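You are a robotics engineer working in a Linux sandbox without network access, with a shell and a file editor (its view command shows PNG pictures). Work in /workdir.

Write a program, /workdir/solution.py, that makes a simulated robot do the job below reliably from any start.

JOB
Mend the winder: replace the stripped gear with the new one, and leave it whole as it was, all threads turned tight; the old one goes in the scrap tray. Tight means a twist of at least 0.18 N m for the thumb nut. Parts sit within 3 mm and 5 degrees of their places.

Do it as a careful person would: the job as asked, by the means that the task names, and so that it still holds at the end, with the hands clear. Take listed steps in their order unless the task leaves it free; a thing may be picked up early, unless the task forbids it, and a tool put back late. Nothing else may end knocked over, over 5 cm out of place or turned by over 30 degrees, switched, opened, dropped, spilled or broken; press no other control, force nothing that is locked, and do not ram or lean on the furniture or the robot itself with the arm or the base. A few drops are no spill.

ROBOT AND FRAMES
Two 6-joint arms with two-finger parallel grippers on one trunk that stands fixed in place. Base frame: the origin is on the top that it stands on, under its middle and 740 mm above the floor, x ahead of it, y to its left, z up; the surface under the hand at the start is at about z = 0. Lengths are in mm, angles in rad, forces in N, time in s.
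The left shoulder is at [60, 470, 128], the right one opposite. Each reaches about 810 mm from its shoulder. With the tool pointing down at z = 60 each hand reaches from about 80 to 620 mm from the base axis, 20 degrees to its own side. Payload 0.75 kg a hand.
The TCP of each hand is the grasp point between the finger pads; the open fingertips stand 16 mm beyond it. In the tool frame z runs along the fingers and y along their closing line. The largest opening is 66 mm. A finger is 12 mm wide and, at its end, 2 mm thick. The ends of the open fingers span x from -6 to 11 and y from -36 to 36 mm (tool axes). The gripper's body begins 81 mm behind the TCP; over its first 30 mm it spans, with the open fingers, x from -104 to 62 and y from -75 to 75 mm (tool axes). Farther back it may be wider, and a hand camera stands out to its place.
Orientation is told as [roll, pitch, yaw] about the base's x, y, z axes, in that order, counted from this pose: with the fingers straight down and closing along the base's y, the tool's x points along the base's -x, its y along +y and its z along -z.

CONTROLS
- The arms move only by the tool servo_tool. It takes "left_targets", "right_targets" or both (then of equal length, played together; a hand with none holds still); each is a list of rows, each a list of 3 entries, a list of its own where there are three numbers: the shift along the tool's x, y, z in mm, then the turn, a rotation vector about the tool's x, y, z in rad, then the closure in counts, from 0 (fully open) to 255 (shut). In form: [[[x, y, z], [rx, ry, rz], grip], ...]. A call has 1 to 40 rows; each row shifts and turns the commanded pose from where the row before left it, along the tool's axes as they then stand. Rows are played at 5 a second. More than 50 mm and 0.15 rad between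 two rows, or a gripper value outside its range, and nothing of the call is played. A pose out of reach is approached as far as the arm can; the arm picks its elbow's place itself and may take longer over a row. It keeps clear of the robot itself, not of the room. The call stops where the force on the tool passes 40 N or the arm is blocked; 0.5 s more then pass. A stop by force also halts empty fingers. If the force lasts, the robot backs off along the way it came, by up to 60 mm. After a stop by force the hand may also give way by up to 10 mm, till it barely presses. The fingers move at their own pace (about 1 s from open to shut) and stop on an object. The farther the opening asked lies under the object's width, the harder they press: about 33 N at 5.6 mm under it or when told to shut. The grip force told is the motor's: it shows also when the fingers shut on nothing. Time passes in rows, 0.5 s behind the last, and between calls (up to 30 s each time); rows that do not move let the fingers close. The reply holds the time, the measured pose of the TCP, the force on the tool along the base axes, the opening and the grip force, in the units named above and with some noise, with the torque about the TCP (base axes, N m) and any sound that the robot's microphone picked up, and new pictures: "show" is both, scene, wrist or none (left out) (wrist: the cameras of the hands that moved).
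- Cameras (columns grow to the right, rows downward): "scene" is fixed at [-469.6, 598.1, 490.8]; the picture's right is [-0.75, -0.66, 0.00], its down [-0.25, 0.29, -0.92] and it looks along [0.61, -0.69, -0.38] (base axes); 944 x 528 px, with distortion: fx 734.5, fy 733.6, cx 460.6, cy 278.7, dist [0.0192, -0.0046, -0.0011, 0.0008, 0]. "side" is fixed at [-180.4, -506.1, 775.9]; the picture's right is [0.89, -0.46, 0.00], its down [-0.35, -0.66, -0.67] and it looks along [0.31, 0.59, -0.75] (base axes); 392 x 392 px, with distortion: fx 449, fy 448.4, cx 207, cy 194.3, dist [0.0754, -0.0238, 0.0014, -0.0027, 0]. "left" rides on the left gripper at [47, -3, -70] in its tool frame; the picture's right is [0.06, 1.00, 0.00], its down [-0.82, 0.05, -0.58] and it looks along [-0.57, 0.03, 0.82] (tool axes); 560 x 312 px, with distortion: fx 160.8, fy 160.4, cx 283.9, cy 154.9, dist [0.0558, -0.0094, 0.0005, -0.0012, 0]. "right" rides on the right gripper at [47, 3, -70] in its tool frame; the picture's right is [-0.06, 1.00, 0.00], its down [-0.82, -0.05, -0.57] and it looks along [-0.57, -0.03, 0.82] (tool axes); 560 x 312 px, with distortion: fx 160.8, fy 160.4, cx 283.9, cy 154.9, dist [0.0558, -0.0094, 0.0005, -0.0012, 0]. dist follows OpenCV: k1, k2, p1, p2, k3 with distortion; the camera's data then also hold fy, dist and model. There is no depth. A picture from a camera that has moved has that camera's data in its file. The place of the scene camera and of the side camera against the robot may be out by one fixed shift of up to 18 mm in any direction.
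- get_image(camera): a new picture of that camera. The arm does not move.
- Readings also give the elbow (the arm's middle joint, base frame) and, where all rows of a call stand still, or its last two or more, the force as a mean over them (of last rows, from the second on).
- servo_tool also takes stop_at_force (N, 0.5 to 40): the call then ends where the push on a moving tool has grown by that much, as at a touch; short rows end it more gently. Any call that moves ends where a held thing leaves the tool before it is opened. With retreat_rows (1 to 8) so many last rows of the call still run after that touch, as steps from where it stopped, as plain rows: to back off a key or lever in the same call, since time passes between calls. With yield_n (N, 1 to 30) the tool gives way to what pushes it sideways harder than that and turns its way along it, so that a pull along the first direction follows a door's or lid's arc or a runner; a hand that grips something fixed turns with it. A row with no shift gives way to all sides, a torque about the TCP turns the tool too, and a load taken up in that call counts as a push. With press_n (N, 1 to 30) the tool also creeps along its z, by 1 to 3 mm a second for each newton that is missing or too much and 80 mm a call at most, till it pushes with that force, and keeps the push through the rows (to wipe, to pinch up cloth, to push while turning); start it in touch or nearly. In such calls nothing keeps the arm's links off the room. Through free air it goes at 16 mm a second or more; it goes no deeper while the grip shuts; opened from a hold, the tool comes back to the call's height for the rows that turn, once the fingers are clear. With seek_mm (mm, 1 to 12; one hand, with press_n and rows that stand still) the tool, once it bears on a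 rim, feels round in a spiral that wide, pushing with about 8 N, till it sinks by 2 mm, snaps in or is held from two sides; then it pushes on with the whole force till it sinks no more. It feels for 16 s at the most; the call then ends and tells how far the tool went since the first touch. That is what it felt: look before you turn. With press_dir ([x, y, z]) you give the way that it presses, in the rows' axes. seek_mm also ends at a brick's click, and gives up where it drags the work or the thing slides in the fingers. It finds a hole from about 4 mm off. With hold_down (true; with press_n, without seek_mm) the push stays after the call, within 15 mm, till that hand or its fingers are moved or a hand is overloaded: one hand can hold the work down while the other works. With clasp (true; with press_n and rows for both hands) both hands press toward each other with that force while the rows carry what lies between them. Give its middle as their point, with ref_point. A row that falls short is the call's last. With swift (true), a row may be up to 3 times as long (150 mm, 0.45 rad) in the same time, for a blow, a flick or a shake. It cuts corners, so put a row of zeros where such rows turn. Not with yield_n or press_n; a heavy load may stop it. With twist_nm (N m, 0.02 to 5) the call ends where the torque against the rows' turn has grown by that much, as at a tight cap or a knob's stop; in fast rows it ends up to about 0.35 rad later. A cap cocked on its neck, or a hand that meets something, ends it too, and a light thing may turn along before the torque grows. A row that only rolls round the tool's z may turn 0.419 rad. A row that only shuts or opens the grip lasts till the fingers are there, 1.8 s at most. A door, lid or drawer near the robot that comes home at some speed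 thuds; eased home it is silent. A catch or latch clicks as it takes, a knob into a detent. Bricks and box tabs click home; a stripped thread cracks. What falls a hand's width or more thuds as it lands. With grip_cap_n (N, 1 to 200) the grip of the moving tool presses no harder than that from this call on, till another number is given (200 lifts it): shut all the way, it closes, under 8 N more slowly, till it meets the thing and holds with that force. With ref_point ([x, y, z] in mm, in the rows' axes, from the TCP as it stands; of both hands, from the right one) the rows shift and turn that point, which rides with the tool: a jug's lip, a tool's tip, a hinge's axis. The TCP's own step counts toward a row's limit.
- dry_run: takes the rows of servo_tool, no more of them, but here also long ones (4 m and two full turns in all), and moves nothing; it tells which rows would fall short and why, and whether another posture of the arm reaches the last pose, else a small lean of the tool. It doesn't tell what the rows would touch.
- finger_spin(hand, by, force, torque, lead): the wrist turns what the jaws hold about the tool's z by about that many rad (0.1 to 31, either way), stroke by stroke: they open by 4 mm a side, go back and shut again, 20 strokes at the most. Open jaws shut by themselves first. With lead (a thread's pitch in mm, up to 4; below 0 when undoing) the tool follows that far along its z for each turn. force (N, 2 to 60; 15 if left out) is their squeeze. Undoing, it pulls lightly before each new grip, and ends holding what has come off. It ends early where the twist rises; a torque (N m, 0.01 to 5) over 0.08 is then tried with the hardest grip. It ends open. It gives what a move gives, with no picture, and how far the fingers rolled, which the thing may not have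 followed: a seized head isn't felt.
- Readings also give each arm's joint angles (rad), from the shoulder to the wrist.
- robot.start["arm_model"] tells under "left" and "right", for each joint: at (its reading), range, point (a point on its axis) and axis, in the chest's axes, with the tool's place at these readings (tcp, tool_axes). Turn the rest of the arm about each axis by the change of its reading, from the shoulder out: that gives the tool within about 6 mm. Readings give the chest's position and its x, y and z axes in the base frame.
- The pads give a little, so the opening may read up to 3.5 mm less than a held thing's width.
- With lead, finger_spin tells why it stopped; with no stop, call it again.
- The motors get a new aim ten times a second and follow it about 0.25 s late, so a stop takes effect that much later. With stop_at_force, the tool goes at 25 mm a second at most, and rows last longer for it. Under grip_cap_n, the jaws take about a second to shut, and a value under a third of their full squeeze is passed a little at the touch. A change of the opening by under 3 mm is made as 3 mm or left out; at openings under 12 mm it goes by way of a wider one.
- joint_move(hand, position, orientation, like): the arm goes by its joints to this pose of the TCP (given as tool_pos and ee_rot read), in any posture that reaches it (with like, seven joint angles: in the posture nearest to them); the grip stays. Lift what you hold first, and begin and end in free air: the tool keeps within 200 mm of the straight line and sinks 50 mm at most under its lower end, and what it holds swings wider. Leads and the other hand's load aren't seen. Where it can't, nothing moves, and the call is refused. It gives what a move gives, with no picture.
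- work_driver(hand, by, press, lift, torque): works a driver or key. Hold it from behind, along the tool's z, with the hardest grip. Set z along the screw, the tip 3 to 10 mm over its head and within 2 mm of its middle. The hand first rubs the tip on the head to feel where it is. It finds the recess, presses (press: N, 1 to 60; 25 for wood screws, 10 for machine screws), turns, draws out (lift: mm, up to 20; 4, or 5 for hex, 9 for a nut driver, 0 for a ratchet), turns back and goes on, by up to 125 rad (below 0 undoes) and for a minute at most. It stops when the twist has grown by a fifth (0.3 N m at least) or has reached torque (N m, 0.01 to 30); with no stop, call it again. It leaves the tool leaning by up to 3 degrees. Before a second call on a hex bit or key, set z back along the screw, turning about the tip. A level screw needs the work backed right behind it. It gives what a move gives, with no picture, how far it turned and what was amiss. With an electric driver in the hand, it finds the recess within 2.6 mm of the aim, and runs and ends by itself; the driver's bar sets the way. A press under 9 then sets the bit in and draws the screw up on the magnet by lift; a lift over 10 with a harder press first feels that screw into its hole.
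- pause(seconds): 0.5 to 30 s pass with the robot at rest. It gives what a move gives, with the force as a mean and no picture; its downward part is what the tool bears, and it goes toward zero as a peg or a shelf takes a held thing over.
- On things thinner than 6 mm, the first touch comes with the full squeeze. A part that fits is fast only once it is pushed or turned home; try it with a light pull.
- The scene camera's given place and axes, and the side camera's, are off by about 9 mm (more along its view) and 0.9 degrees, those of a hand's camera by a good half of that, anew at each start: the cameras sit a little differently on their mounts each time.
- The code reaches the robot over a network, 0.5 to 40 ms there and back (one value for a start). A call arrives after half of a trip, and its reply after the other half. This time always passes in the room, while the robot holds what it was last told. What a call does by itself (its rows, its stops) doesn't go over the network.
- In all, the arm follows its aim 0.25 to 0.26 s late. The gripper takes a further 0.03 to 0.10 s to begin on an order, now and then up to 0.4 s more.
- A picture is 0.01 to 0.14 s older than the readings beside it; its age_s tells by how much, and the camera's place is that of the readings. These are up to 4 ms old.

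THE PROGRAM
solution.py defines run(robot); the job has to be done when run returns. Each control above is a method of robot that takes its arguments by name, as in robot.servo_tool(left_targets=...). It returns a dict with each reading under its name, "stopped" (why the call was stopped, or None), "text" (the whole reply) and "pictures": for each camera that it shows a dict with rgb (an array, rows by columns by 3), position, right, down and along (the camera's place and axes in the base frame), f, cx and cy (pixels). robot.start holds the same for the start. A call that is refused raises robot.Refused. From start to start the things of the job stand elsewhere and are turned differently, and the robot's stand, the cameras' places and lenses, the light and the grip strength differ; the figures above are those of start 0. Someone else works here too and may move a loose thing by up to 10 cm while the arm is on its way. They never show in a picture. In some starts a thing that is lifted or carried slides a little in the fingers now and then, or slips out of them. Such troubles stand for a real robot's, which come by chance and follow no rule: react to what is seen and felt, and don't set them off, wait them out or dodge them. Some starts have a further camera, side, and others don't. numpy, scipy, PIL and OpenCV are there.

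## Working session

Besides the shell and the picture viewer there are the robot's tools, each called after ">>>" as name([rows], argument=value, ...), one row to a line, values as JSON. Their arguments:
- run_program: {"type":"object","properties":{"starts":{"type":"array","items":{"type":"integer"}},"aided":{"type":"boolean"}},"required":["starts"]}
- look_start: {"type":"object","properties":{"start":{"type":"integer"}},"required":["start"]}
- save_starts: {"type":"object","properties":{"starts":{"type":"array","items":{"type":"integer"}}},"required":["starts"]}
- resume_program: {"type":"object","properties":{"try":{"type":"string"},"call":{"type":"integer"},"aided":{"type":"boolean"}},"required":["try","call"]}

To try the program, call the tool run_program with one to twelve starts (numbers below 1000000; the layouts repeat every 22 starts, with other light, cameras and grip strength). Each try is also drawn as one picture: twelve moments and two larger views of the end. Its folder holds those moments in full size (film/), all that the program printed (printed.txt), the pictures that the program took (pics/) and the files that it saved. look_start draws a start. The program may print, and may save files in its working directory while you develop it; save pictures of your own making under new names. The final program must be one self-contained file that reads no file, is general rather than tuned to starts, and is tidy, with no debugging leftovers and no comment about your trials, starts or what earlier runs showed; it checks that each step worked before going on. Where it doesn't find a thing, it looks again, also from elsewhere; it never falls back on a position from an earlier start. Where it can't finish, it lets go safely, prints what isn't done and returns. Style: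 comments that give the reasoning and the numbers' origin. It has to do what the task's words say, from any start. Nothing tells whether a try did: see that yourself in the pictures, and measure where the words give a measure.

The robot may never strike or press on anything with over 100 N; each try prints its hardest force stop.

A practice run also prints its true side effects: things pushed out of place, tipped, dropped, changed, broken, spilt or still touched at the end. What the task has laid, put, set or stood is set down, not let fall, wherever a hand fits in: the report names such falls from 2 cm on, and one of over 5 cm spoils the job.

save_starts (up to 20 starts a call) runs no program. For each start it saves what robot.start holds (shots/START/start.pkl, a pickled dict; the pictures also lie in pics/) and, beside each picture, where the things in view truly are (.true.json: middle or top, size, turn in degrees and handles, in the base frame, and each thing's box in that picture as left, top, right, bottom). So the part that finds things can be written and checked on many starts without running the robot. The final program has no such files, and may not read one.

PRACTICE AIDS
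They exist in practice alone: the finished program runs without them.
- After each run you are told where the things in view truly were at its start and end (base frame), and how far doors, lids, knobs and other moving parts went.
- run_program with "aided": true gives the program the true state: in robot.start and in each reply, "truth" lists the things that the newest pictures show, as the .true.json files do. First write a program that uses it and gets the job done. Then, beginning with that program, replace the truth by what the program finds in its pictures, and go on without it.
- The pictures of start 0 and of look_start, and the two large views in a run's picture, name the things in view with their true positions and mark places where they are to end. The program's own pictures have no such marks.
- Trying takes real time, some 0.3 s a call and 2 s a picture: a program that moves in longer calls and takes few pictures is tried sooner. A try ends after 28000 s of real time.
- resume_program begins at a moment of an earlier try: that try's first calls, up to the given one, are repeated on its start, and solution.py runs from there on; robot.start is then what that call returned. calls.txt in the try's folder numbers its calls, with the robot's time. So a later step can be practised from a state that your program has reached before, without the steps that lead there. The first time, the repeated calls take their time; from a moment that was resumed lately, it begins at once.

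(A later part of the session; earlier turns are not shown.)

```bash
cd /workdir; cat src/j_steps.py
```

```text
# ---------------------------------------------------------------- the job

# Twists in N m beyond what free turning takes. 0.18 is asked for and a reading scatters by 0.03,
# so TIGHT is the least that counts. FIRM is the aim; not far above it the pads slip on the nut.
TIGHT, FIRM = 0.28, 0.34
THREAD_END = 66  # the nut's foot leaves the thread here, six turns above its seat


class Job(Hands):
    """The steps of the repair. Each can be begun again from whatever a mishap has left."""

    false_starts = 0  # of the nut on its thread

    def survey(self):
        scene = self.scene
        if not self.ready:
            self.find_winder()
        if scene.leaflet.pose is None:
            self.search(scene.leaflet)  # only to keep clear of it; the job can go on without
        for arm in self.arms:
            self.calibrate(arm)
        self.need(scene.tray)
        self.need(scene.new_gear)

    def bring_new_gear_near(self):
        """If no arm reaches both the new gear and the stud, pass it on while the table is still empty."""
        gear = self.scene.new_gear
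        if self.arm.held is not gear:
            self.need(gear)
            over_shafts = raised(gear.home, 100)
            if any(spans(arm, gear, gear.pose) and spans(arm, gear, over_shafts) for arm in self.ready):
                return
        self.hand_over(gear)

    def take_off(self, part):
        self.tend(part)
        if self.arm.held is part or part.pose[2, 3] > 8:  # else it has come to stand on the table already
            self.fetch(part)
            self.lay_aside()

    def pick_up(self, part):
        if part is self.scene.nut and part.on_shaft(part.pose):
            self.unscrew()
        else:
            super().pick_up(part)

    def scrap_old_gear(self):
        scene = self.scene
        gear, tray = scene.old_gear, scene.tray

        def spot():
            return choose_turn(scene, self.arm, raised(tray.pose, TRAY_FLOOR))

        def scrapped():
            points = apply(inverse(tray.pose) @ gear.pose, gear.cloud)
            return (tray.solids[0].distance(points * [1, 1, 0]) < 2).all() and points[:, 2].min() < TRAY_FLOOR + 6

        self.need(tray)
        if self.arm.held is not gear:
            self.need(gear)
            if scrapped():
                return
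        self.fetch(gear, raised(tray.pose, TRAY_FLOOR))
        for _ in range(3):  # the tray may be moved meanwhile
            expected = tray.pose
            self.travel(raised(spot(), 70) @ inverse(self.arm.grasp))
            self.sight(tray)
            if apart(expected, tray.pose) < 10:
                break
        self.set_down(spot())
        self.sight(tray)
        if not scrapped():
            raise Mishap("the stripped gear does not lie in the tray")

    def put_on(self, part):
        """Slip a part over its shaft, turn it as it belongs, and measure that it sits."""
        self.fetch(part, part.home)
        arm = self.arm
        arm.sounds.clear()
        self.slip_on(choose_turn(self.scene, arm, part.home), part.home[2, 3])
        part.snapped = "snap" in arm.sounds
        if part is self.scene.crank:  # let go, it would lean towards its knob and turn
            self.snap(part)
        for _ in range(2 * bool(part.period)):
            self.look()
            askew = wrap(yaw_of(arm.load()), part.period)
            if abs(askew) < 0.02:
                break
            arm.roll(-askew)
        self.let_go()
        self.check_seat(part)

    def sits(self, part):
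        """Of the 5 degrees that are allowed, 2 are left for the error of the measurement."""
        return part.pose is not None and part.on_shaft(part.pose) \
            and (part.snapped or part.pose[2, 3] < part.home[2, 3] + part.proud) \
            and not (part.period and abs(wrap(yaw_of(part.pose), part.period)) > np.radians(3))

    def check_seat(self, part):
        if not self.sits(part):
            raise Mishap(f"the {part.name} does not sit right")
        if part.snapped or part is self.scene.cover:
            part.pose, part.landmark = part.home @ upright(0, 0, 0, yaw_of(part.pose)), True

    def snap(self, part):
        """Push harder and harder until a snap is heard. Give up if the pads slide."""
        arm, start = self.arm, self.arm.hand()[2, 3]
        for force in np.arange(8, 60, 2.5):
            if "snap" in arm.sounds or arm.hand()[2, 3] < start - 7 or not arm.bear_down(force):
                break
        part.snapped = "snap" in arm.sounds

    def push_from_above(self, part):
        """Snap a part home with the shut fingertips, which cannot slide as the pads do."""
        arm, tips = self.arm, (4, 0, 16)
        arm.open(0)
        arm.sounds.clear()
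        top = raised(part.home, part.pose[2, 3] - part.home[2, 3] + part.hub_top)[:3, 3]
        goal = hand_at(*top, yaw_of(arm.hand())) @ pose(-np.array(tips))
        arm.move(raised(goal, 25))
        for tries in range(3):
            arm.move(raised(goal, 10), step=8, show=True)
            self.look()
            arm.move(raised(goal, 3), step=3)
            arm.touch(12)
            miss = (apply(arm.hand(), tips) - top) * [1, 1, 0]
            if np.linalg.norm(miss) < 1.3:  # a push off its middle would cock it
                break
            goal = pose(-miss) @ goal
        self.snap(part)
        arm.relax()
        arm.move(raised(goal, 15), step=5, learn=False)
        arm.open(part.opening)
        arm.move(raised(goal, 40), step=10, show=True)
        self.sight(part)

    def push_on(self, part):
        """Fit the crank or the cone, which are push fits."""
        if not self.sits(part):
            self.put_on(part)
        if not part.snapped:
            self.push_from_above(part)
        if not part.snapped:  # it may be cocked, so it comes off again
            self.fetch(part)
            raise Mishap(f"the {part.name} has not snapped home")
        self.check_seat(part)

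    # ------------------------------------------------------------ the thumb nut

    def grip_for_stroke(self, way):
        """Roll the open hand back and grip the nut for a stroke (way 1 undoes). Gives the grasp."""
        arm, nut = self.arm, self.scene.nut
        arm.roll(arm.roll_left(-way), step=0.4, show=True)
        self.sight(nut)
        if not nut.on_shaft(nut.pose):
            raise Mishap("the thumb nut is not on its stud")
        arm.settle(hand_at(0, 0, nut.pose[2, 3] + nut.tips + 16, yaw_of(arm.hand())), (0.8, 1.2, 0.02))
        return self.shut_on(nut)

    def comes_along(self):
        """Pull lightly, with about 10 N. Tells whether the gripped nut follows."""
        arm, before = self.arm, self.arm.hand()
        arm.move(raised(before, 8), step=4, learn=False)
        if arm.hand()[2, 3] > before[2, 3] + 4.5:
            return True
        arm.relax()
        return False

    def unscrew(self):
        arm, nut = self.arm, self.scene.nut
        nut.landmark = False
        for _ in range(16):
            grasp, stroke = self.grip_for_stroke(1), arm.roll_left(1)
            arm.roll(stroke)
            nut.pose = raised(nut.pose, THREAD_PITCH * stroke / (2 * np.pi))
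            if nut.pose[2, 3] > THREAD_END - 1.5 and self.comes_along():
                return self.lift(nut, grasp)
            arm.move_fingers(nut.opening)
        raise Mishap("the thumb nut does not come off")

    def start_thread(self):
        """Set the nut on the stud and give it one long stroke, after which it must hold."""
        nut = self.scene.nut
        self.fetch(nut, nut.home)
        arm = self.arm
        hand = hand_at(0, 0, THREAD_END + nut.tips + 16, yaw_of(self.scene.base))
        yaw = yaw_of(hand) + arm.roll_left(1, arm.joints_for(hand)) + yaw_of(arm.load()) - yaw_of(arm.hand())
        self.slip_on(upright(0, 0, THREAD_END, yaw), THREAD_END)
        arm.seek(6, 2.5)  # it enters by only 2 mm, so its height does not tell whether it is on the rim
        arm.touch(5)
        stroke = arm.roll_left(-1)
        arm.roll(stroke, twist_nm=0.25)
        if self.comes_along():
            self.false_starts += 1
            if self.false_starts % 3 == 0:  # it must have landed upside down after a fall, which does not show
                self.draw_up(nut.free)
                self.lay_aside()
                nut.seen_at(nut.pose @ nut.lying((np.pi, 0, 0)))
            raise Mishap("the thumb nut has not caught the thread")
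        nut.seen_at(upright(0, 0, THREAD_END + THREAD_PITCH * stroke / (2 * np.pi)))
        arm.held = None
        arm.move_fingers(nut.opening)

    def screw_on(self):
        nut = self.scene.nut
        if self.arm.held is not nut:
            self.need(nut)
        if nut.pose is not None and nut.on_shaft(nut.pose) and nut.pose[2, 3] < THREAD_END - 1:
            self.approach(nut)
        else:
            self.start_thread()
        arm, running = self.arm, []
        for _ in range(16):
            self.grip_for_stroke(-1)
            arm.roll(-0.15)
            low = nut.pose[2, 3] < nut.home[2, 3] + 1.8
            seated = low and arm.torque[2] > 0.2  # the wrist's friction alone is under 0.1 N m
            if not seated:
                running.append(arm.torque[2])
                # A stop by torque comes a quarter of a second late, so the last turns are slow.
                seated = not arm.roll(arm.roll_left(-1) + 0.4, 0.08 if low else 0.3, twist_nm=0.15, may_stop=True)
            tight = seated and self.tighten(np.mean(running or [0.1]))
            arm.move_fingers(nut.opening)
            if seated:
                arm.sync()
            if tight:
                arm.move(backed(arm.hand(), HOVER), step=15, show=True)
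                self.sight(nut)
                return self.check_seat(nut)
        raise Mishap("the thumb nut does not get tight")

    def tighten(self, running):
        """Turn on in steps of about a degree until the twist is firm. Tells whether it was at least tight."""
        twists, most = [0], 0
        while most < FIRM and len(twists) <= 20:
            self.arm.roll(-0.015)
            twists.append(self.arm.torque[2] - running)
            most = max(most, np.mean(twists[-2:]))
        return most > TIGHT

    # ------------------------------------------------------------ the whole

    def steps(self):
        scene = self.scene
        steps = [("finding the winder and the parts", self.survey),
                 ("bringing the new gear within reach", self.bring_new_gear_near)]
        steps += [(f"taking the {part.name} off", partial(self.take_off, part)) for part in scene.outer[::-1]]
        return steps + [("putting the stripped gear in the tray", self.scrap_old_gear),
                        ("fitting the new gear", partial(self.put_on, scene.new_gear)),
                        ("fitting the cover", partial(self.put_on, scene.cover)),
                        ("screwing the thumb nut tight", self.screw_on),
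                        ("fitting the crank", partial(self.push_on, scene.crank)),
                        ("fitting the yarn cone", partial(self.push_on, scene.cone)),
                        ("taking the hands away", self.rest)]

    def attempt(self, name, step):
        for tries in range(10):
            try:
                if tries:
                    self.recover()
                return step()
            except (Mishap, self.robot.Refused) as mishap:
                print(f"While {name}: {mishap}.")
        raise Failure("it went wrong too often")

    def give_up(self):
        """Set down what is held and take the hand away, as far as that can still be done."""
        def put_away():
            self.recover()
            if self.arm.held:
                self.lay_aside()

        for action in (put_away, lambda: self.arm.held and self.set_free(), self.rest):
            try:
                action()
            except (Mishap, Failure, self.robot.Refused) as mishap:
                print(f"While giving up: {mishap}.")

    def set_free(self):
        """Let go of a part that cannot be brought to a free place, once something carries it."""
        self.arm.touch(self.arm.load()[2, 3])
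        self.let_go()


def run(robot):
    job = Job(robot)
    steps = job.steps()
    for index, (name, step) in enumerate(steps):
        try:
            job.attempt(name, step)
        except Failure as failure:
            job.give_up()
            print(f"Stopped, as {failure}. Not done: {'; '.join(name for name, _ in steps[index:])}.")
            return
    print("The winder is mended.")
```

>>> run_program(starts=[100,101,102,103,104,105,106,107,108,109,110,111], aided=false)

```text
start 100: the program ran to its end; ended at 637 s after 326 calls; force stops 0; side effects: none; picture: runs/037_start100/film.png
truly, at the start (base frame, mm): drive gear middle [235.0, 260.0, 47.0], turned -90.0 degrees; cone gear middle [235.0, 155.0, 44.0], turned -90.0 degrees; new gear middle [167.0, -16.0, 11.0], turned -177.0 degrees; gear cover middle [235.0, 215.0, 37.0], turned -90.0 degrees; thumb nut middle [235.0, 200.0, 65.0], turned -90.0 degrees; crank middle [235.0, 281.0, 88.0], turned -90.0 degrees; yarn cone middle [235.0, 155.0, 99.0], turned -90.0 degrees; winder scrap top [230.0, 490.0, 4.0], turned -90.0 degrees; scrap tray middle [230.0, 490.0, 11.0], turned -90.0 degrees; leaflet middle [456.0, 244.0, 133.0], turned -90.0 degrees; yarn cake middle [600.0, -410.0, 30.0], turned -180.0 degrees; yarn cake middle [565.0, -305.0, 30.0], turned -180.0 degrees
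truly, at the end (base frame, mm): drive gear middle [235.0, 260.0, 47.0], turned -96.0 degrees; cone gear middle [235.0, 155.0, 44.0], turned -90.0 degrees; new gear middle [235.0, 200.0, 29.0], turned -108.0 degrees; gear cover middle [235.0, 215.0, 37.0], turned -90.0 degrees; thumb nut middle [235.0, 200.0, 65.0], turned -34.0 degrees; crank middle [235.0, 281.0, 88.0], turned -90.0 degrees; yarn cone middle [235.0, 155.0, 99.0], turned -90.0 degrees; stripped gear middle [233.0, 491.0, 15.0], turned 180.0 degrees; winder scrap top [230.0, 490.0, 4.0], turned -90.0 degrees; scrap tray middle [230.0, 490.0, 11.0], turned -90.0 degrees; leaflet middle [456.0, 244.0, 133.0], turned -90.0 degrees; yarn cake middle [600.0, -410.0, 30.0], turned -180.0 degrees; yarn cake middle [565.0, -305.0, 30.0], turned -180.0 degrees
While taking the cover off: the cover slipped out of the fingers.
While taking the cover off: the cover slipped out of the fingers.
While screwing the thumb nut tight: the thumb nut has moved.
The winder is mended.

start 101: the program ran to its end; ended at 607 s after 325 calls; force stops 0; side effects: none; picture: runs/037_start101/film.png
truly, at the start (base frame, mm): drive gear middle [135.0, 60.0, 47.0], turned -90.0 degrees; cone gear middle [135.0, -45.0, 44.0], turned -90.0 degrees; new gear middle [239.0, -108.0, 11.0], turned -31.0 degrees; gear cover middle [135.0, 15.0, 37.0], turned -90.0 degrees; thumb nut middle [135.0, 0.0, 65.0], turned -90.0 degrees; crank middle [135.0, 81.0, 88.0], turned -90.0 degrees; yarn cone middle [135.0, -45.0, 99.0], turned -90.0 degrees; winder scrap top [130.0, 290.0, 4.0], turned -90.0 degrees; leaflet middle [344.0, 176.0, 133.0], turned -95.0 degrees; scrap tray middle [130.0, 290.0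, 11.0], turned -90.0 degrees; yarn cake middle [500.0, -400.0, 30.0], turned 180.0 degrees
truly, at the end (base frame, mm): drive gear middle [135.0, 60.0, 47.0], turned -90.0 degrees; cone gear middle [135.0, -45.0, 44.0], turned -90.0 degrees; new gear middle [135.0, 0.0, 29.0], turned 91.0 degrees; gear cover middle [136.0, 15.0, 37.0], turned -90.0 degrees; thumb nut middle [135.0, 0.0, 65.0], turned -174.0 degrees; crank middle [135.0, 81.0, 88.0], turned -90.0 degrees; yarn cone middle [135.0, -45.0, 99.0], turned -90.0 degrees; stripped gear middle [128.0, 290.0, 15.0], turned -17.0 degrees; winder scrap top [130.0, 290.0, 4.0], turned -90.0 degrees; yarn cake middle [465.0, -505.0, 30.0], turned 180.0 degrees; yarn cake middle [500.0, -400.0, 30.0], turned 180.0 degrees; leaflet middle [344.0, 176.0, 133.0], turned -95.0 degrees; yarn cake middle [500.0, -610.0, 30.0], turned 180.0 degrees; scrap tray middle [130.0, 290.0, 11.0], turned -90.0 degrees
The winder is mended.

start 102: the program ran to its end; ended at 588 s after 320 calls; force stops 0; side effects: none; picture: runs/037_start102/film.png
truly, at the start (base frame, mm): drive gear middle [235.0, 110.0, 47.0], turned -90.0 degrees; cone gear middle [235.0, 5.0, 44.0], turned -90.0 degrees; new gear middle [135.0, -220.0, 11.0], turned 176.0 degrees; gear cover middle [235.0, 65.0, 37.0], turned -90.0 degrees; thumb nut middle [235.0, 50.0, 65.0], turned -90.0 degrees; crank middle [235.0, 131.0, 88.0], turned -90.0 degrees; yarn cone middle [235.0, 5.0, 99.0], turned -90.0 degrees; winder scrap top [230.0, 340.0, 4.0], turned -90.0 degrees; leaflet middle [463.0, 216.0, 133.0], turned -88.0 degrees; scrap tray middle [230.0, 340.0, 11.0], turned -90.0 degrees; yarn cake middle [600.0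, -350.0, 30.0], turned 180.0 degrees
truly, at the end (base frame, mm): drive gear middle [235.0, 110.0, 47.0], turned -90.0 degrees; cone gear middle [235.0, 5.0, 44.0], turned -90.0 degrees; new gear middle [235.0, 50.0, 29.0], turned 72.0 degrees; gear cover middle [235.0, 64.0, 37.0], turned -90.0 degrees; thumb nut middle [235.0, 50.0, 65.0], turned -53.0 degrees; crank middle [235.0, 131.0, 88.0], turned -90.0 degrees; yarn cone middle [235.0, 5.0, 99.0], turned -90.0 degrees; stripped gear middle [233.0, 341.0, 15.0], turned -145.0 degrees; winder scrap top [230.0, 340.0, 4.0], turned -90.0 degrees; scrap tray middle [230.0, 340.0, 11.0], turned -90.0 degrees; leaflet middle [463.0, 216.0, 133.0], turned -88.0 degrees; yarn cake middle [565.0, -455.0, 30.0], turned 180.0 degrees; yarn cake middle [600.0, -560.0, 30.0], turned 180.0 degrees; yarn cake middle [600.0, -350.0, 30.0], turned 180.0 degrees
The winder is mended.

start 103: the program ran to its end; ended at 591 s after 334 calls; force stops 0; side effects: none; picture: runs/037_start103/film.png
truly, at the start (base frame, mm): drive gear middle [285.0, 210.0, 47.0], turned -90.0 degrees; cone gear middle [285.0, 105.0, 44.0], turned -90.0 degrees; new gear middle [125.0, 14.0, 11.0], turned -83.0 degrees; gear cover middle [285.0, 165.0, 37.0], turned -90.0 degrees; thumb nut middle [285.0, 150.0, 65.0], turned -90.0 degrees; crank middle [285.0, 231.0, 88.0], turned -90.0 degrees; yarn cone middle [285.0, 105.0, 99.0], turned -90.0 degrees; winder scrap top [280.0, 440.0, 4.0], turned -90.0 degrees; leaflet middle [508.0, 288.0, 133.0], turned -83.0 degrees; scrap tray middle [280.0, 440.0, 11.0], turned -90.0 degrees; yarn cake middle [615.0, -355.0, 30.0], turned -180.0 degrees
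truly, at the end (base frame, mm): drive gear middle [285.0, 210.0, 47.0], turned -93.0 degrees; cone gear middle [285.0, 105.0, 44.0], turned -91.0 degrees; new gear middle [285.0, 150.0, 29.0], turned 17.0 degrees; gear cover middle [285.0, 165.0, 37.0], turned -90.0 degrees; thumb nut middle [285.0, 150.0, 65.0], turned -64.0 degrees; crank middle [285.0, 232.0, 88.0], turned -89.0 degrees; yarn cone middle [285.0, 105.0, 99.0], turned -90.0 degrees; stripped gear middle [282.0, 441.0, 15.0], turned -161.0 degrees; winder scrap top [280.0, 440.0, 4.0], turned -90.0 degrees; scrap tray middle [280.0, 440.0, 11.0], turned -90.0 degrees; leaflet middle [508.0, 288.0, 133.0], turned -83.0 degrees; yarn cake middle [615.0, -355.0, 30.0], turned -180.0 degrees; yarn cake middle [650.0, -460.0, 30.0], turned -180.0 degrees
The winder is mended.

start 104: the program ran to its end; ended at 653 s after 370 calls; force stops 0; side effects: none; picture: runs/037_start104/film.png
truly, at the start (base frame, mm): drive gear middle [135.0, 60.0, 47.0], turned -90.0 degrees; cone gear middle [135.0, -45.0, 44.0], turned -90.0 degrees; new gear middle [203.0, -205.0, 11.0], turned -74.0 degrees; gear cover middle [135.0, 15.0, 37.0], turned -90.0 degrees; thumb nut middle [135.0, 0.0, 65.0], turned -90.0 degrees; crank middle [135.0, 81.0, 88.0], turned -90.0 degrees; yarn cone middle [135.0, -45.0, 99.0], turned -90.0 degrees; winder scrap top [130.0, 290.0, 4.0], turned -90.0 degrees; leaflet middle [456.0, 218.0, 133.0], turned -82.0 degrees; scrap tray middle [130.0, 290.0, 11.0], turned -90.0 degrees; yarn cake middle [500.0, -400.0, 30.0], turned -180.0 degrees
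truly, at the end (base frame, mm): drive gear middle [135.0, 60.0, 47.0], turned -91.0 degrees; cone gear middle [135.0, -45.0, 44.0], turned -87.0 degrees; new gear middle [135.0, 0.0, 29.0], turned 36.0 degrees; gear cover middle [135.0, 15.0, 37.0], turned -90.0 degrees; thumb nut middle [135.0, 0.0, 65.0], turned -65.0 degrees; crank middle [135.0, 82.0, 88.0], turned -90.0 degrees; yarn cone middle [135.0, -45.0, 99.0], turned -90.0 degrees; stripped gear middle [129.0, 291.0, 15.0], turned -17.0 degrees; winder scrap top [130.0, 290.0, 4.0], turned -90.0 degrees; yarn cake middle [465.0, -505.0, 30.0], turned -180.0 degrees; yarn cake middle [500.0, -400.0, 30.0], turned -180.0 degrees; leaflet middle [456.0, 218.0, 133.0], turned -82.0 degrees; yarn cake middle [500.0, -610.0, 30.0], turned -180.0 degrees; scrap tray middle [130.0, 290.0, 11.0], turned -90.0 degrees
While screwing the thumb nut tight: the thumb nut has slid in the fingers.
While screwing the thumb nut tight: the thumb nut has slid in the fingers.
While screwing the thumb nut tight: the thumb nut has slid in the fingers.
The winder is mended.

start 105: the program ran to its end; ended at 589 s after 305 calls; force stops 0; side effects: none; picture: runs/037_start105/film.png
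truly, at the start (base frame, mm): drive gear middle [235.0, 210.0, 47.0], turned -90.0 degrees; cone gear middle [235.0, 105.0, 44.0], turned -90.0 degrees; new gear middle [117.0, 39.0, 11.0], turned 57.0 degrees; gear cover middle [235.0, 165.0, 37.0], turned -90.0 degrees; thumb nut middle [235.0, 150.0, 65.0], turned -90.0 degrees; crank middle [235.0, 231.0, 88.0], turned -90.0 degrees; yarn cone middle [235.0, 105.0, 99.0], turned -90.0 degrees; winder scrap top [230.0, 440.0, 4.0], turned -90.0 degrees; scrap tray middle [230.0, 440.0, 11.0], turned -90.0 degrees; leaflet middle [467.0, 170.0, 133.0], turned -110.0 degrees; yarn cake middle [565.0, -355.0, 30.0], turned -180.0 degrees; yarn cake middle [600.0, -460.0, 30.0], turned -180.0 degrees
truly, at the end (base frame, mm): drive gear middle [235.0, 210.0, 47.0], turned -90.0 degrees; cone gear middle [235.0, 105.0, 44.0], turned -90.0 degrees; new gear middle [235.0, 150.0, 29.0], turned 144.0 degrees; gear cover middle [236.0, 164.0, 37.0], turned -90.0 degrees; thumb nut middle [235.0, 150.0, 65.0], turned 142.0 degrees; crank middle [235.0, 231.0, 88.0], turned -90.0 degrees; yarn cone middle [235.0, 105.0, 99.0], turned -90.0 degrees; stripped gear middle [231.0, 442.0, 15.0], turned -143.0 degrees; winder scrap top [230.0, 440.0, 4.0], turned -90.0 degrees; scrap tray middle [230.0, 440.0, 11.0], turned -90.0 degrees; leaflet middle [467.0, 170.0, 133.0], turned -110.0 degrees; yarn cake middle [565.0, -355.0, 30.0], turned -180.0 degrees; yarn cake middle [600.0, -460.0, 30.0], turned -180.0 degrees
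While taking the thumb nut off: the thumb nut slipped out of the fingers.
While taking the cover off: the cover slipped out of the fingers.
The winder is mended.

start 106: the program ran to its end; ended at 617 s after 342 calls; force stops 0; side effects: none; picture: runs/037_start106/film.png
truly, at the start (base frame, mm): drive gear middle [235.0, 160.0, 47.0], turned -90.0 degrees; new gear middle [143.0, -187.0, 11.0], turned -100.0 degrees; gear cover middle [235.0, 115.0, 37.0], turned -90.0 degrees; thumb nut middle [235.0, 100.0, 65.0], turned -90.0 degrees; crank middle [235.0, 181.0, 88.0], turned -90.0 degrees; yarn cone middle [235.0, 55.0, 99.0], turned -90.0 degrees; winder scrap top [230.0, 390.0, 4.0], turned -90.0 degrees; leaflet middle [483.0, 199.0, 133.0], turned -103.0 degrees; scrap tray middle [230.0, 390.0, 11.0], turned -90.0 degrees; yarn cake middle [565.0, -405.0, 30.0], turned -180.0 degrees; yarn cake middle [600.0, -510.0, 30.0], turned -180.0 degrees
truly, at the end (base frame, mm): drive gear middle [235.0, 160.0, 47.0], turned -89.0 degrees; new gear middle [235.0, 100.0, 29.0], turned -90.0 degrees; gear cover middle [236.0, 115.0, 37.0], turned -90.0 degrees; thumb nut middle [235.0, 100.0, 65.0], turned -43.0 degrees; crank middle [235.0, 181.0, 88.0], turned -89.0 degrees; yarn cone middle [235.0, 55.0, 99.0], turned -90.0 degrees; stripped gear middle [236.0, 391.0, 15.0], turned -162.0 degrees; winder scrap top [230.0, 390.0, 4.0], turned -90.0 degrees; scrap tray middle [230.0, 390.0, 11.0], turned -90.0 degrees; yarn cake middle [565.0, -405.0, 30.0], turned -180.0 degrees; leaflet middle [483.0, 199.0, 133.0], turned -103.0 degrees; yarn cake middle [600.0, -510.0, 30.0], turned -180.0 degrees; yarn cake middle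 [600.0, -300.0, 30.0], turned -180.0 degrees
The winder is mended.

start 107: the program ran to its end; ended at 626 s after 329 calls; force stops 0; side effects: none; picture: runs/037_start107/film.png
truly, at the start (base frame, mm): drive gear middle [285.0, 210.0, 47.0], turned -90.0 degrees; cone gear middle [285.0, 105.0, 44.0], turned -90.0 degrees; new gear middle [234.0, -78.0, 11.0], turned -16.0 degrees; gear cover middle [285.0, 165.0, 37.0], turned -90.0 degrees; thumb nut middle [285.0, 150.0, 65.0], turned -90.0 degrees; crank middle [285.0, 231.0, 88.0], turned -90.0 degrees; yarn cone middle [285.0, 105.0, 99.0], turned -90.0 degrees; winder scrap top [280.0, 440.0, 4.0], turned -90.0 degrees; leaflet middle [509.0, 368.0, 133.0], turned -104.0 degrees; scrap tray middle [280.0, 440.0, 11.0], turned -90.0 degrees; yarn cake middle [615.0, -355.0, 30.0], turned -180.0 degrees
truly, at the end (base frame, mm): drive gear middle [285.0, 210.0, 47.0], turned -90.0 degrees; cone gear middle [285.0, 105.0, 44.0], turned -92.0 degrees; new gear middle [285.0, 150.0, 29.0], turned 54.0 degrees; gear cover middle [285.0, 166.0, 37.0], turned -90.0 degrees; thumb nut middle [285.0, 150.0, 65.0], turned -49.0 degrees; crank middle [285.0, 231.0, 88.0], turned -90.0 degrees; yarn cone middle [285.0, 105.0, 99.0], turned -90.0 degrees; stripped gear middle [283.0, 440.0, 15.0], turned -161.0 degrees; winder scrap top [280.0, 440.0, 4.0], turned -90.0 degrees; scrap tray middle [280.0, 440.0, 11.0], turned -90.0 degrees; leaflet middle [509.0, 368.0, 133.0], turned -104.0 degrees
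The winder is mended.

start 108: the program ran to its end; ended at 589 s after 320 calls; force stops 0; side effects: none; picture: runs/037_start108/film.png
truly, at the start (base frame, mm): drive gear middle [235.0, 260.0, 47.0], turned -90.0 degrees; cone gear middle [235.0, 155.0, 44.0], turned -90.0 degrees; new gear middle [143.0, -25.0, 11.0], turned -3.0 degrees; gear cover middle [235.0, 215.0, 37.0], turned -90.0 degrees; thumb nut middle [235.0, 200.0, 65.0], turned -90.0 degrees; crank middle [235.0, 281.0, 88.0], turned -90.0 degrees; yarn cone middle [235.0, 155.0, 99.0], turned -90.0 degrees; winder scrap top [230.0, 490.0, 4.0], turned -90.0 degrees; leaflet middle [447.0, 227.0, 133.0], turned -96.0 degrees; scrap tray middle [230.0, 490.0, 11.0], turned -90.0 degrees; yarn cake middle [600.0, -410.0, 30.0], turned -180.0 degrees; yarn cake middle [565.0, -305.0, 30.0], turned -180.0 degrees
truly, at the end (base frame, mm): drive gear middle [235.0, 260.0, 47.0], turned -91.0 degrees; cone gear middle [235.0, 155.0, 44.0], turned -90.0 degrees; new gear middle [235.0, 200.0, 29.0], turned 72.0 degrees; gear cover middle [235.0, 215.0, 37.0], turned -90.0 degrees; thumb nut middle [235.0, 200.0, 65.0], turned -37.0 degrees; crank middle [235.0, 282.0, 88.0], turned -90.0 degrees; yarn cone middle [235.0, 155.0, 99.0], turned -90.0 degrees; stripped gear middle [236.0, 492.0, 15.0], turned -123.0 degrees; winder scrap top [230.0, 490.0, 4.0], turned -90.0 degrees; scrap tray middle [230.0, 490.0, 11.0], turned -90.0 degrees; leaflet middle [447.0, 227.0, 133.0], turned -96.0 degrees; yarn cake middle [600.0, -410.0, 30.0], turned -180.0 degrees; yarn cake middle [565.0, -305.0, 30.0], turned -180.0 degrees
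The winder is mended.

start 109: the program ran to its end; ended at 556 s after 320 calls; force stops 0; side effects: none; picture: runs/037_start109/film.png
truly, at the start (base frame, mm): drive gear middle [235.0, 160.0, 47.0], turned -90.0 degrees; new gear middle [96.0, 66.0, 11.0], turned -100.0 degrees; gear cover middle [235.0, 115.0, 37.0], turned -90.0 degrees; thumb nut middle [235.0, 100.0, 65.0], turned -90.0 degrees; crank middle [235.0, 181.0, 88.0], turned -90.0 degrees; yarn cone middle [235.0, 55.0, 99.0], turned -90.0 degrees; winder scrap top [230.0, 390.0, 4.0], turned -90.0 degrees; scrap tray middle [230.0, 390.0, 11.0], turned -90.0 degrees; leaflet middle [461.0, 153.0, 133.0], turned -100.0 degrees; yarn cake middle [565.0, -405.0, 30.0], turned -180.0 degrees; yarn cake middle [600.0, -510.0, 30.0], turned -180.0 degrees
truly, at the end (base frame, mm): drive gear middle [235.0, 160.0, 47.0], turned -90.0 degrees; new gear middle [235.0, 100.0, 29.0], turned -18.0 degrees; gear cover middle [235.0, 114.0, 37.0], turned -90.0 degrees; thumb nut middle [235.0, 100.0, 65.0], turned -90.0 degrees; crank middle [234.0, 181.0, 88.0], turned -89.0 degrees; yarn cone middle [235.0, 55.0, 99.0], turned -89.0 degrees; stripped gear middle [232.0, 390.0, 15.0], turned -163.0 degrees; winder scrap top [230.0, 390.0, 4.0], turned -90.0 degrees; scrap tray middle [230.0, 390.0, 11.0], turned -90.0 degrees; yarn cake middle [565.0, -405.0, 30.0], turned -180.0 degrees; yarn cake middle [600.0, -510.0, 30.0], turned -180.0 degrees; leaflet middle [461.0, 153.0, 133.0], turned -100.0 degrees
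The winder is mended.

start 110: the program ran to its end; ended at 579 s after 311 calls; force stops 9, the hardest at 63 N; side effects: none; picture: runs/037_start110/film.png
truly, at the start (base frame, mm): drive gear middle [135.0, 60.0, 47.0], turned -90.0 degrees; cone gear middle [135.0, -45.0, 44.0], turned -90.0 degrees; new gear middle [46.0, -242.0, 11.0], turned 80.0 degrees; gear cover middle [135.0, 15.0, 37.0], turned -90.0 degrees; thumb nut middle [135.0, 0.0, 65.0], turned -90.0 degrees; crank middle [135.0, 81.0, 88.0], turned -90.0 degrees; yarn cone middle [135.0, -45.0, 99.0], turned -90.0 degrees; winder scrap top [130.0, 290.0, 4.0], turned -90.0 degrees; leaflet middle [391.0, 130.0, 133.0], turned -86.0 degrees; scrap tray middle [130.0, 290.0, 11.0], turned -90.0 degrees; yarn cake middle [500.0, -400.0, 30.0], turned 180.0 degrees
truly, at the end (base frame, mm): drive gear middle [135.0, 60.0, 47.0], turned -92.0 degrees; cone gear middle [135.0, -45.0, 44.0], turned -89.0 degrees; new gear middle [135.0, 0.0, 29.0], turned 161.0 degrees; gear cover middle [135.0, 14.0, 37.0], turned -90.0 degrees; thumb nut middle [135.0, 0.0, 65.0], turned -59.0 degrees; crank middle [135.0, 81.0, 88.0], turned -90.0 degrees; yarn cone middle [-56.0, -113.0, 22.0], turned -106.0 degrees; stripped gear middle [130.0, 290.0, 15.0], turned 179.0 degrees; winder scrap top [130.0, 290.0, 4.0], turned -90.0 degrees; yarn cake middle [465.0, -505.0, 30.0], turned 180.0 degrees; yarn cake middle [500.0, -400.0, 30.0], turned 180.0 degrees; yarn cake middle [500.0, -610.0, 30.0], turned 180.0 degrees; scrap tray middle [130.0, 290.0, 11.0], turned -90.0 degrees; leaflet middle [391.0, 130.0, 133.0], turned -86.0 degrees
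While fitting the yarn cone: there is no way to grip the yarn cone.
While fitting the yarn cone: stopped in row 25 (right hand): the force on the tool passed its limit at 63 N (the readings are from after the stop); the commanded pose is now the measured one.
While fitting the yarn cone: stopped in row 4 (right hand): the force on the tool passed its limit at 47 N (the readings are from after the stop); the commanded pose is now the measured one.
While fitting the yarn cone: stopped in row 4 (right hand): the force on the tool passed its limit at 47 N (the readings are from after the stop); the commanded pose is now the measured one.
While fitting the yarn cone: stopped in row 4 (right hand): the force on the tool passed its limit at 57 N (the readings are from after the stop); the commanded pose is now the measured one.
While fitting the yarn cone: stopped in row 3 (right hand): the force on the tool passed its limit at 59 N (the readings are from after the stop); the commanded pose is now the measured one.
While fitting the yarn cone: stopped in row 3 (right hand): the force on the tool passed its limit at 47 N (the readings are from after the stop); the commanded pose is now the measured one.
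While fitting the yarn cone: stopped in row 3 (right hand): the force on the tool passed its limit at 47 N (the readings are from after the stop); the commanded pose is now the measured one.
While fitting the yarn cone: stopped in row 4 (right hand): the force on the tool passed its limit at 58 N (the readings are from after the stop); the commanded pose is now the measured one.
While fitting the yarn cone: stopped in row 3 (right hand): the force on the tool passed its limit at 47 N (the readings are from after the stop); the commanded pose is now the measured one.
Stopped, as it went wrong too often. Not done: fitting the yarn cone; taking the hands away.

start 111: the program ran to its end; ended at 588 s after 336 calls; force stops 0; side effects: none; picture: runs/037_start111/film.png
truly, at the start (base frame, mm): drive gear middle [285.0, 160.0, 47.0], turned -90.0 degrees; cone gear middle [285.0, 55.0, 44.0], turned -90.0 degrees; new gear middle [131.0, -38.0, 11.0], turned 25.0 degrees; gear cover middle [285.0, 115.0, 37.0], turned -90.0 degrees; thumb nut middle [285.0, 100.0, 65.0], turned -90.0 degrees; crank middle [285.0, 181.0, 88.0], turned -90.0 degrees; yarn cone middle [285.0, 55.0, 99.0], turned -90.0 degrees; winder scrap top [280.0, 390.0, 4.0], turned -90.0 degrees; leaflet middle [546.0, 288.0, 133.0], turned -95.0 degrees; scrap tray middle [280.0, 390.0, 11.0], turned -90.0 degrees; yarn cake middle [615.0, -405.0, 30.0], turned -180.0 degrees
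truly, at the end (base frame, mm): drive gear middle [285.0, 160.0, 47.0], turned -90.0 degrees; cone gear middle [285.0, 55.0, 44.0], turned -91.0 degrees; new gear middle [285.0, 100.0, 29.0], turned 90.0 degrees; gear cover middle [286.0, 114.0, 37.0], turned -90.0 degrees; thumb nut middle [285.0, 100.0, 65.0], turned -53.0 degrees; crank middle [285.0, 182.0, 88.0], turned -90.0 degrees; yarn cone middle [285.0, 55.0, 99.0], turned -90.0 degrees; stripped gear middle [286.0, 391.0, 15.0], turned -159.0 degrees; winder scrap top [280.0, 390.0, 4.0], turned -90.0 degrees; scrap tray middle [280.0, 390.0, 11.0], turned -90.0 degrees; leaflet middle [546.0, 288.0, 133.0], turned -95.0 degrees; yarn cake middle [615.0, -405.0, 30.0], turned -180.0 degrees
The winder is mended.
```

View /workdir/runs/037_start110/film.png

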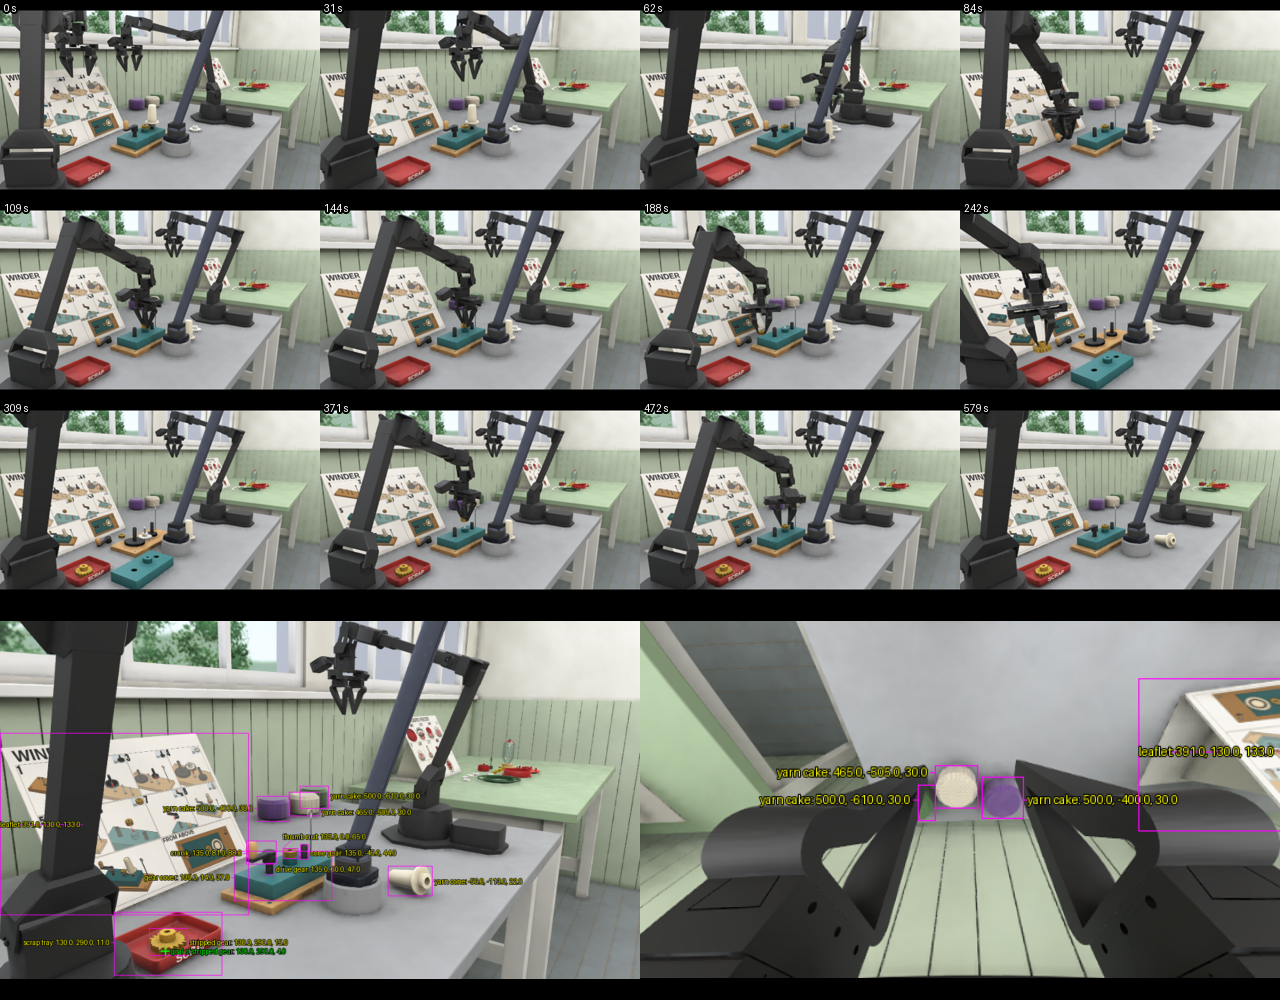

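```bash
cd /workdir; ls runs/037_start110 runs/037_start110/film; ls runs/037_start110/pics | wc -l; ls runs/037_start110/pics | tail -40; tail -75 runs/037_start110/calls.txt | cut -c1-200
```

```text
runs/037_start110:
calls.txt
film
film.png
pics
printed.txt
solution.py

runs/037_start110/film:
00_0s.png
01_31s.png
02_62s.png
03_84s.png
04_109s.png
05_144s.png
06_188s.png
07_242s.png
08_309s.png
09_371s.png
10_472s.png
11_579s.png
220
321_right.json
321_right.png
323_right.json
323_right.png
324_right.json
324_right.png
326_right.json
326_right.png
327_right.json
327_right.png
329_right.json
329_right.png
330_right.json
330_right.png
332_right.json
332_right.png
333_right.json
333_right.png
336_right.json
336_right.png
337_right.json
337_right.png
339_right.json
339_right.png
340_right.json
340_right.png
342_right.json
342_right.png
343_right.json
343_right.png
345_right.json
345_right.png
346_right.json
346_right.png
348_right.json
348_right.png
349_right.json
349_right.png
351_right.json
351_right.png
237 467.4 s servo_tool
238 468.1 s servo_tool
239 472.1 s servo_tool
240 473.0 s servo_tool
241 476.1 s servo_tool
242 477.1 s servo_tool
243 478.1 s servo_tool
244 479.0 s servo_tool
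245 480.1 s servo_tool
246 480.9 s servo_tool
247 485.6 s servo_tool
248 486.3 s servo_tool
249 487.1 s servo_tool
250 487.8 s servo_tool
251 488.5 s servo_tool
252 489.2 s servo_tool
253 490.6 s servo_tool
254 491.4 s joint_move
255 493.3 s servo_tool
256 496.5 s servo_tool
257 498.3 s servo_tool
258 499.3 s servo_tool
259 500.9 s servo_tool
260 502.1 s servo_tool
261 503.6 s servo_tool
262 506.8 s servo_tool
263 508.5 s servo_tool
264 509.5 s servo_tool
265 510.4 s servo_tool
266 512.8 s servo_tool
267 513.5 s servo_tool
268 514.2 s servo_tool
269 515.0 s servo_tool
270 515.7 s servo_tool
271 516.4 s servo_tool
272 517.1 s servo_tool
273 517.9 s servo_tool
274 518.6 s servo_tool
275 519.3 s servo_tool
276 519.4 s get_image
277 520.2 s servo_tool
278 521.1 s servo_tool
279 523.1 s servo_tool
280 528.8 s servo_tool
281 534.0 s servo_tool
282 537.8 s joint_move
283 540.1 s servo_tool
284 546.0 s servo_tool
285 546.7 s joint_move
286 549.1 s servo_tool
287 550.5 s servo_tool
288 551.2 s joint_move
289 553.0 s servo_tool
290 554.3 s servo_tool
291 555.1 s joint_move
292 556.2 s servo_tool
293 557.6 s servo_tool
294 558.4 s joint_move
295 559.5 s servo_tool
296 560.9 s servo_tool
297 561.6 s joint_move
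298 562.8 s servo_tool
299 564.1 s servo_tool
300 564.8 s joint_move
301 566.0 s servo_tool
302 567.3 s servo_tool
303 568.0 s joint_move
304 569.2 s servo_tool
305 570.6 s servo_tool
306 571.3 s joint_move
307 572.5 s servo_tool
308 573.8 s servo_tool
309 574.6 s joint_move
310 575.7 s servo_tool
311 578.5 s servo_tool
```

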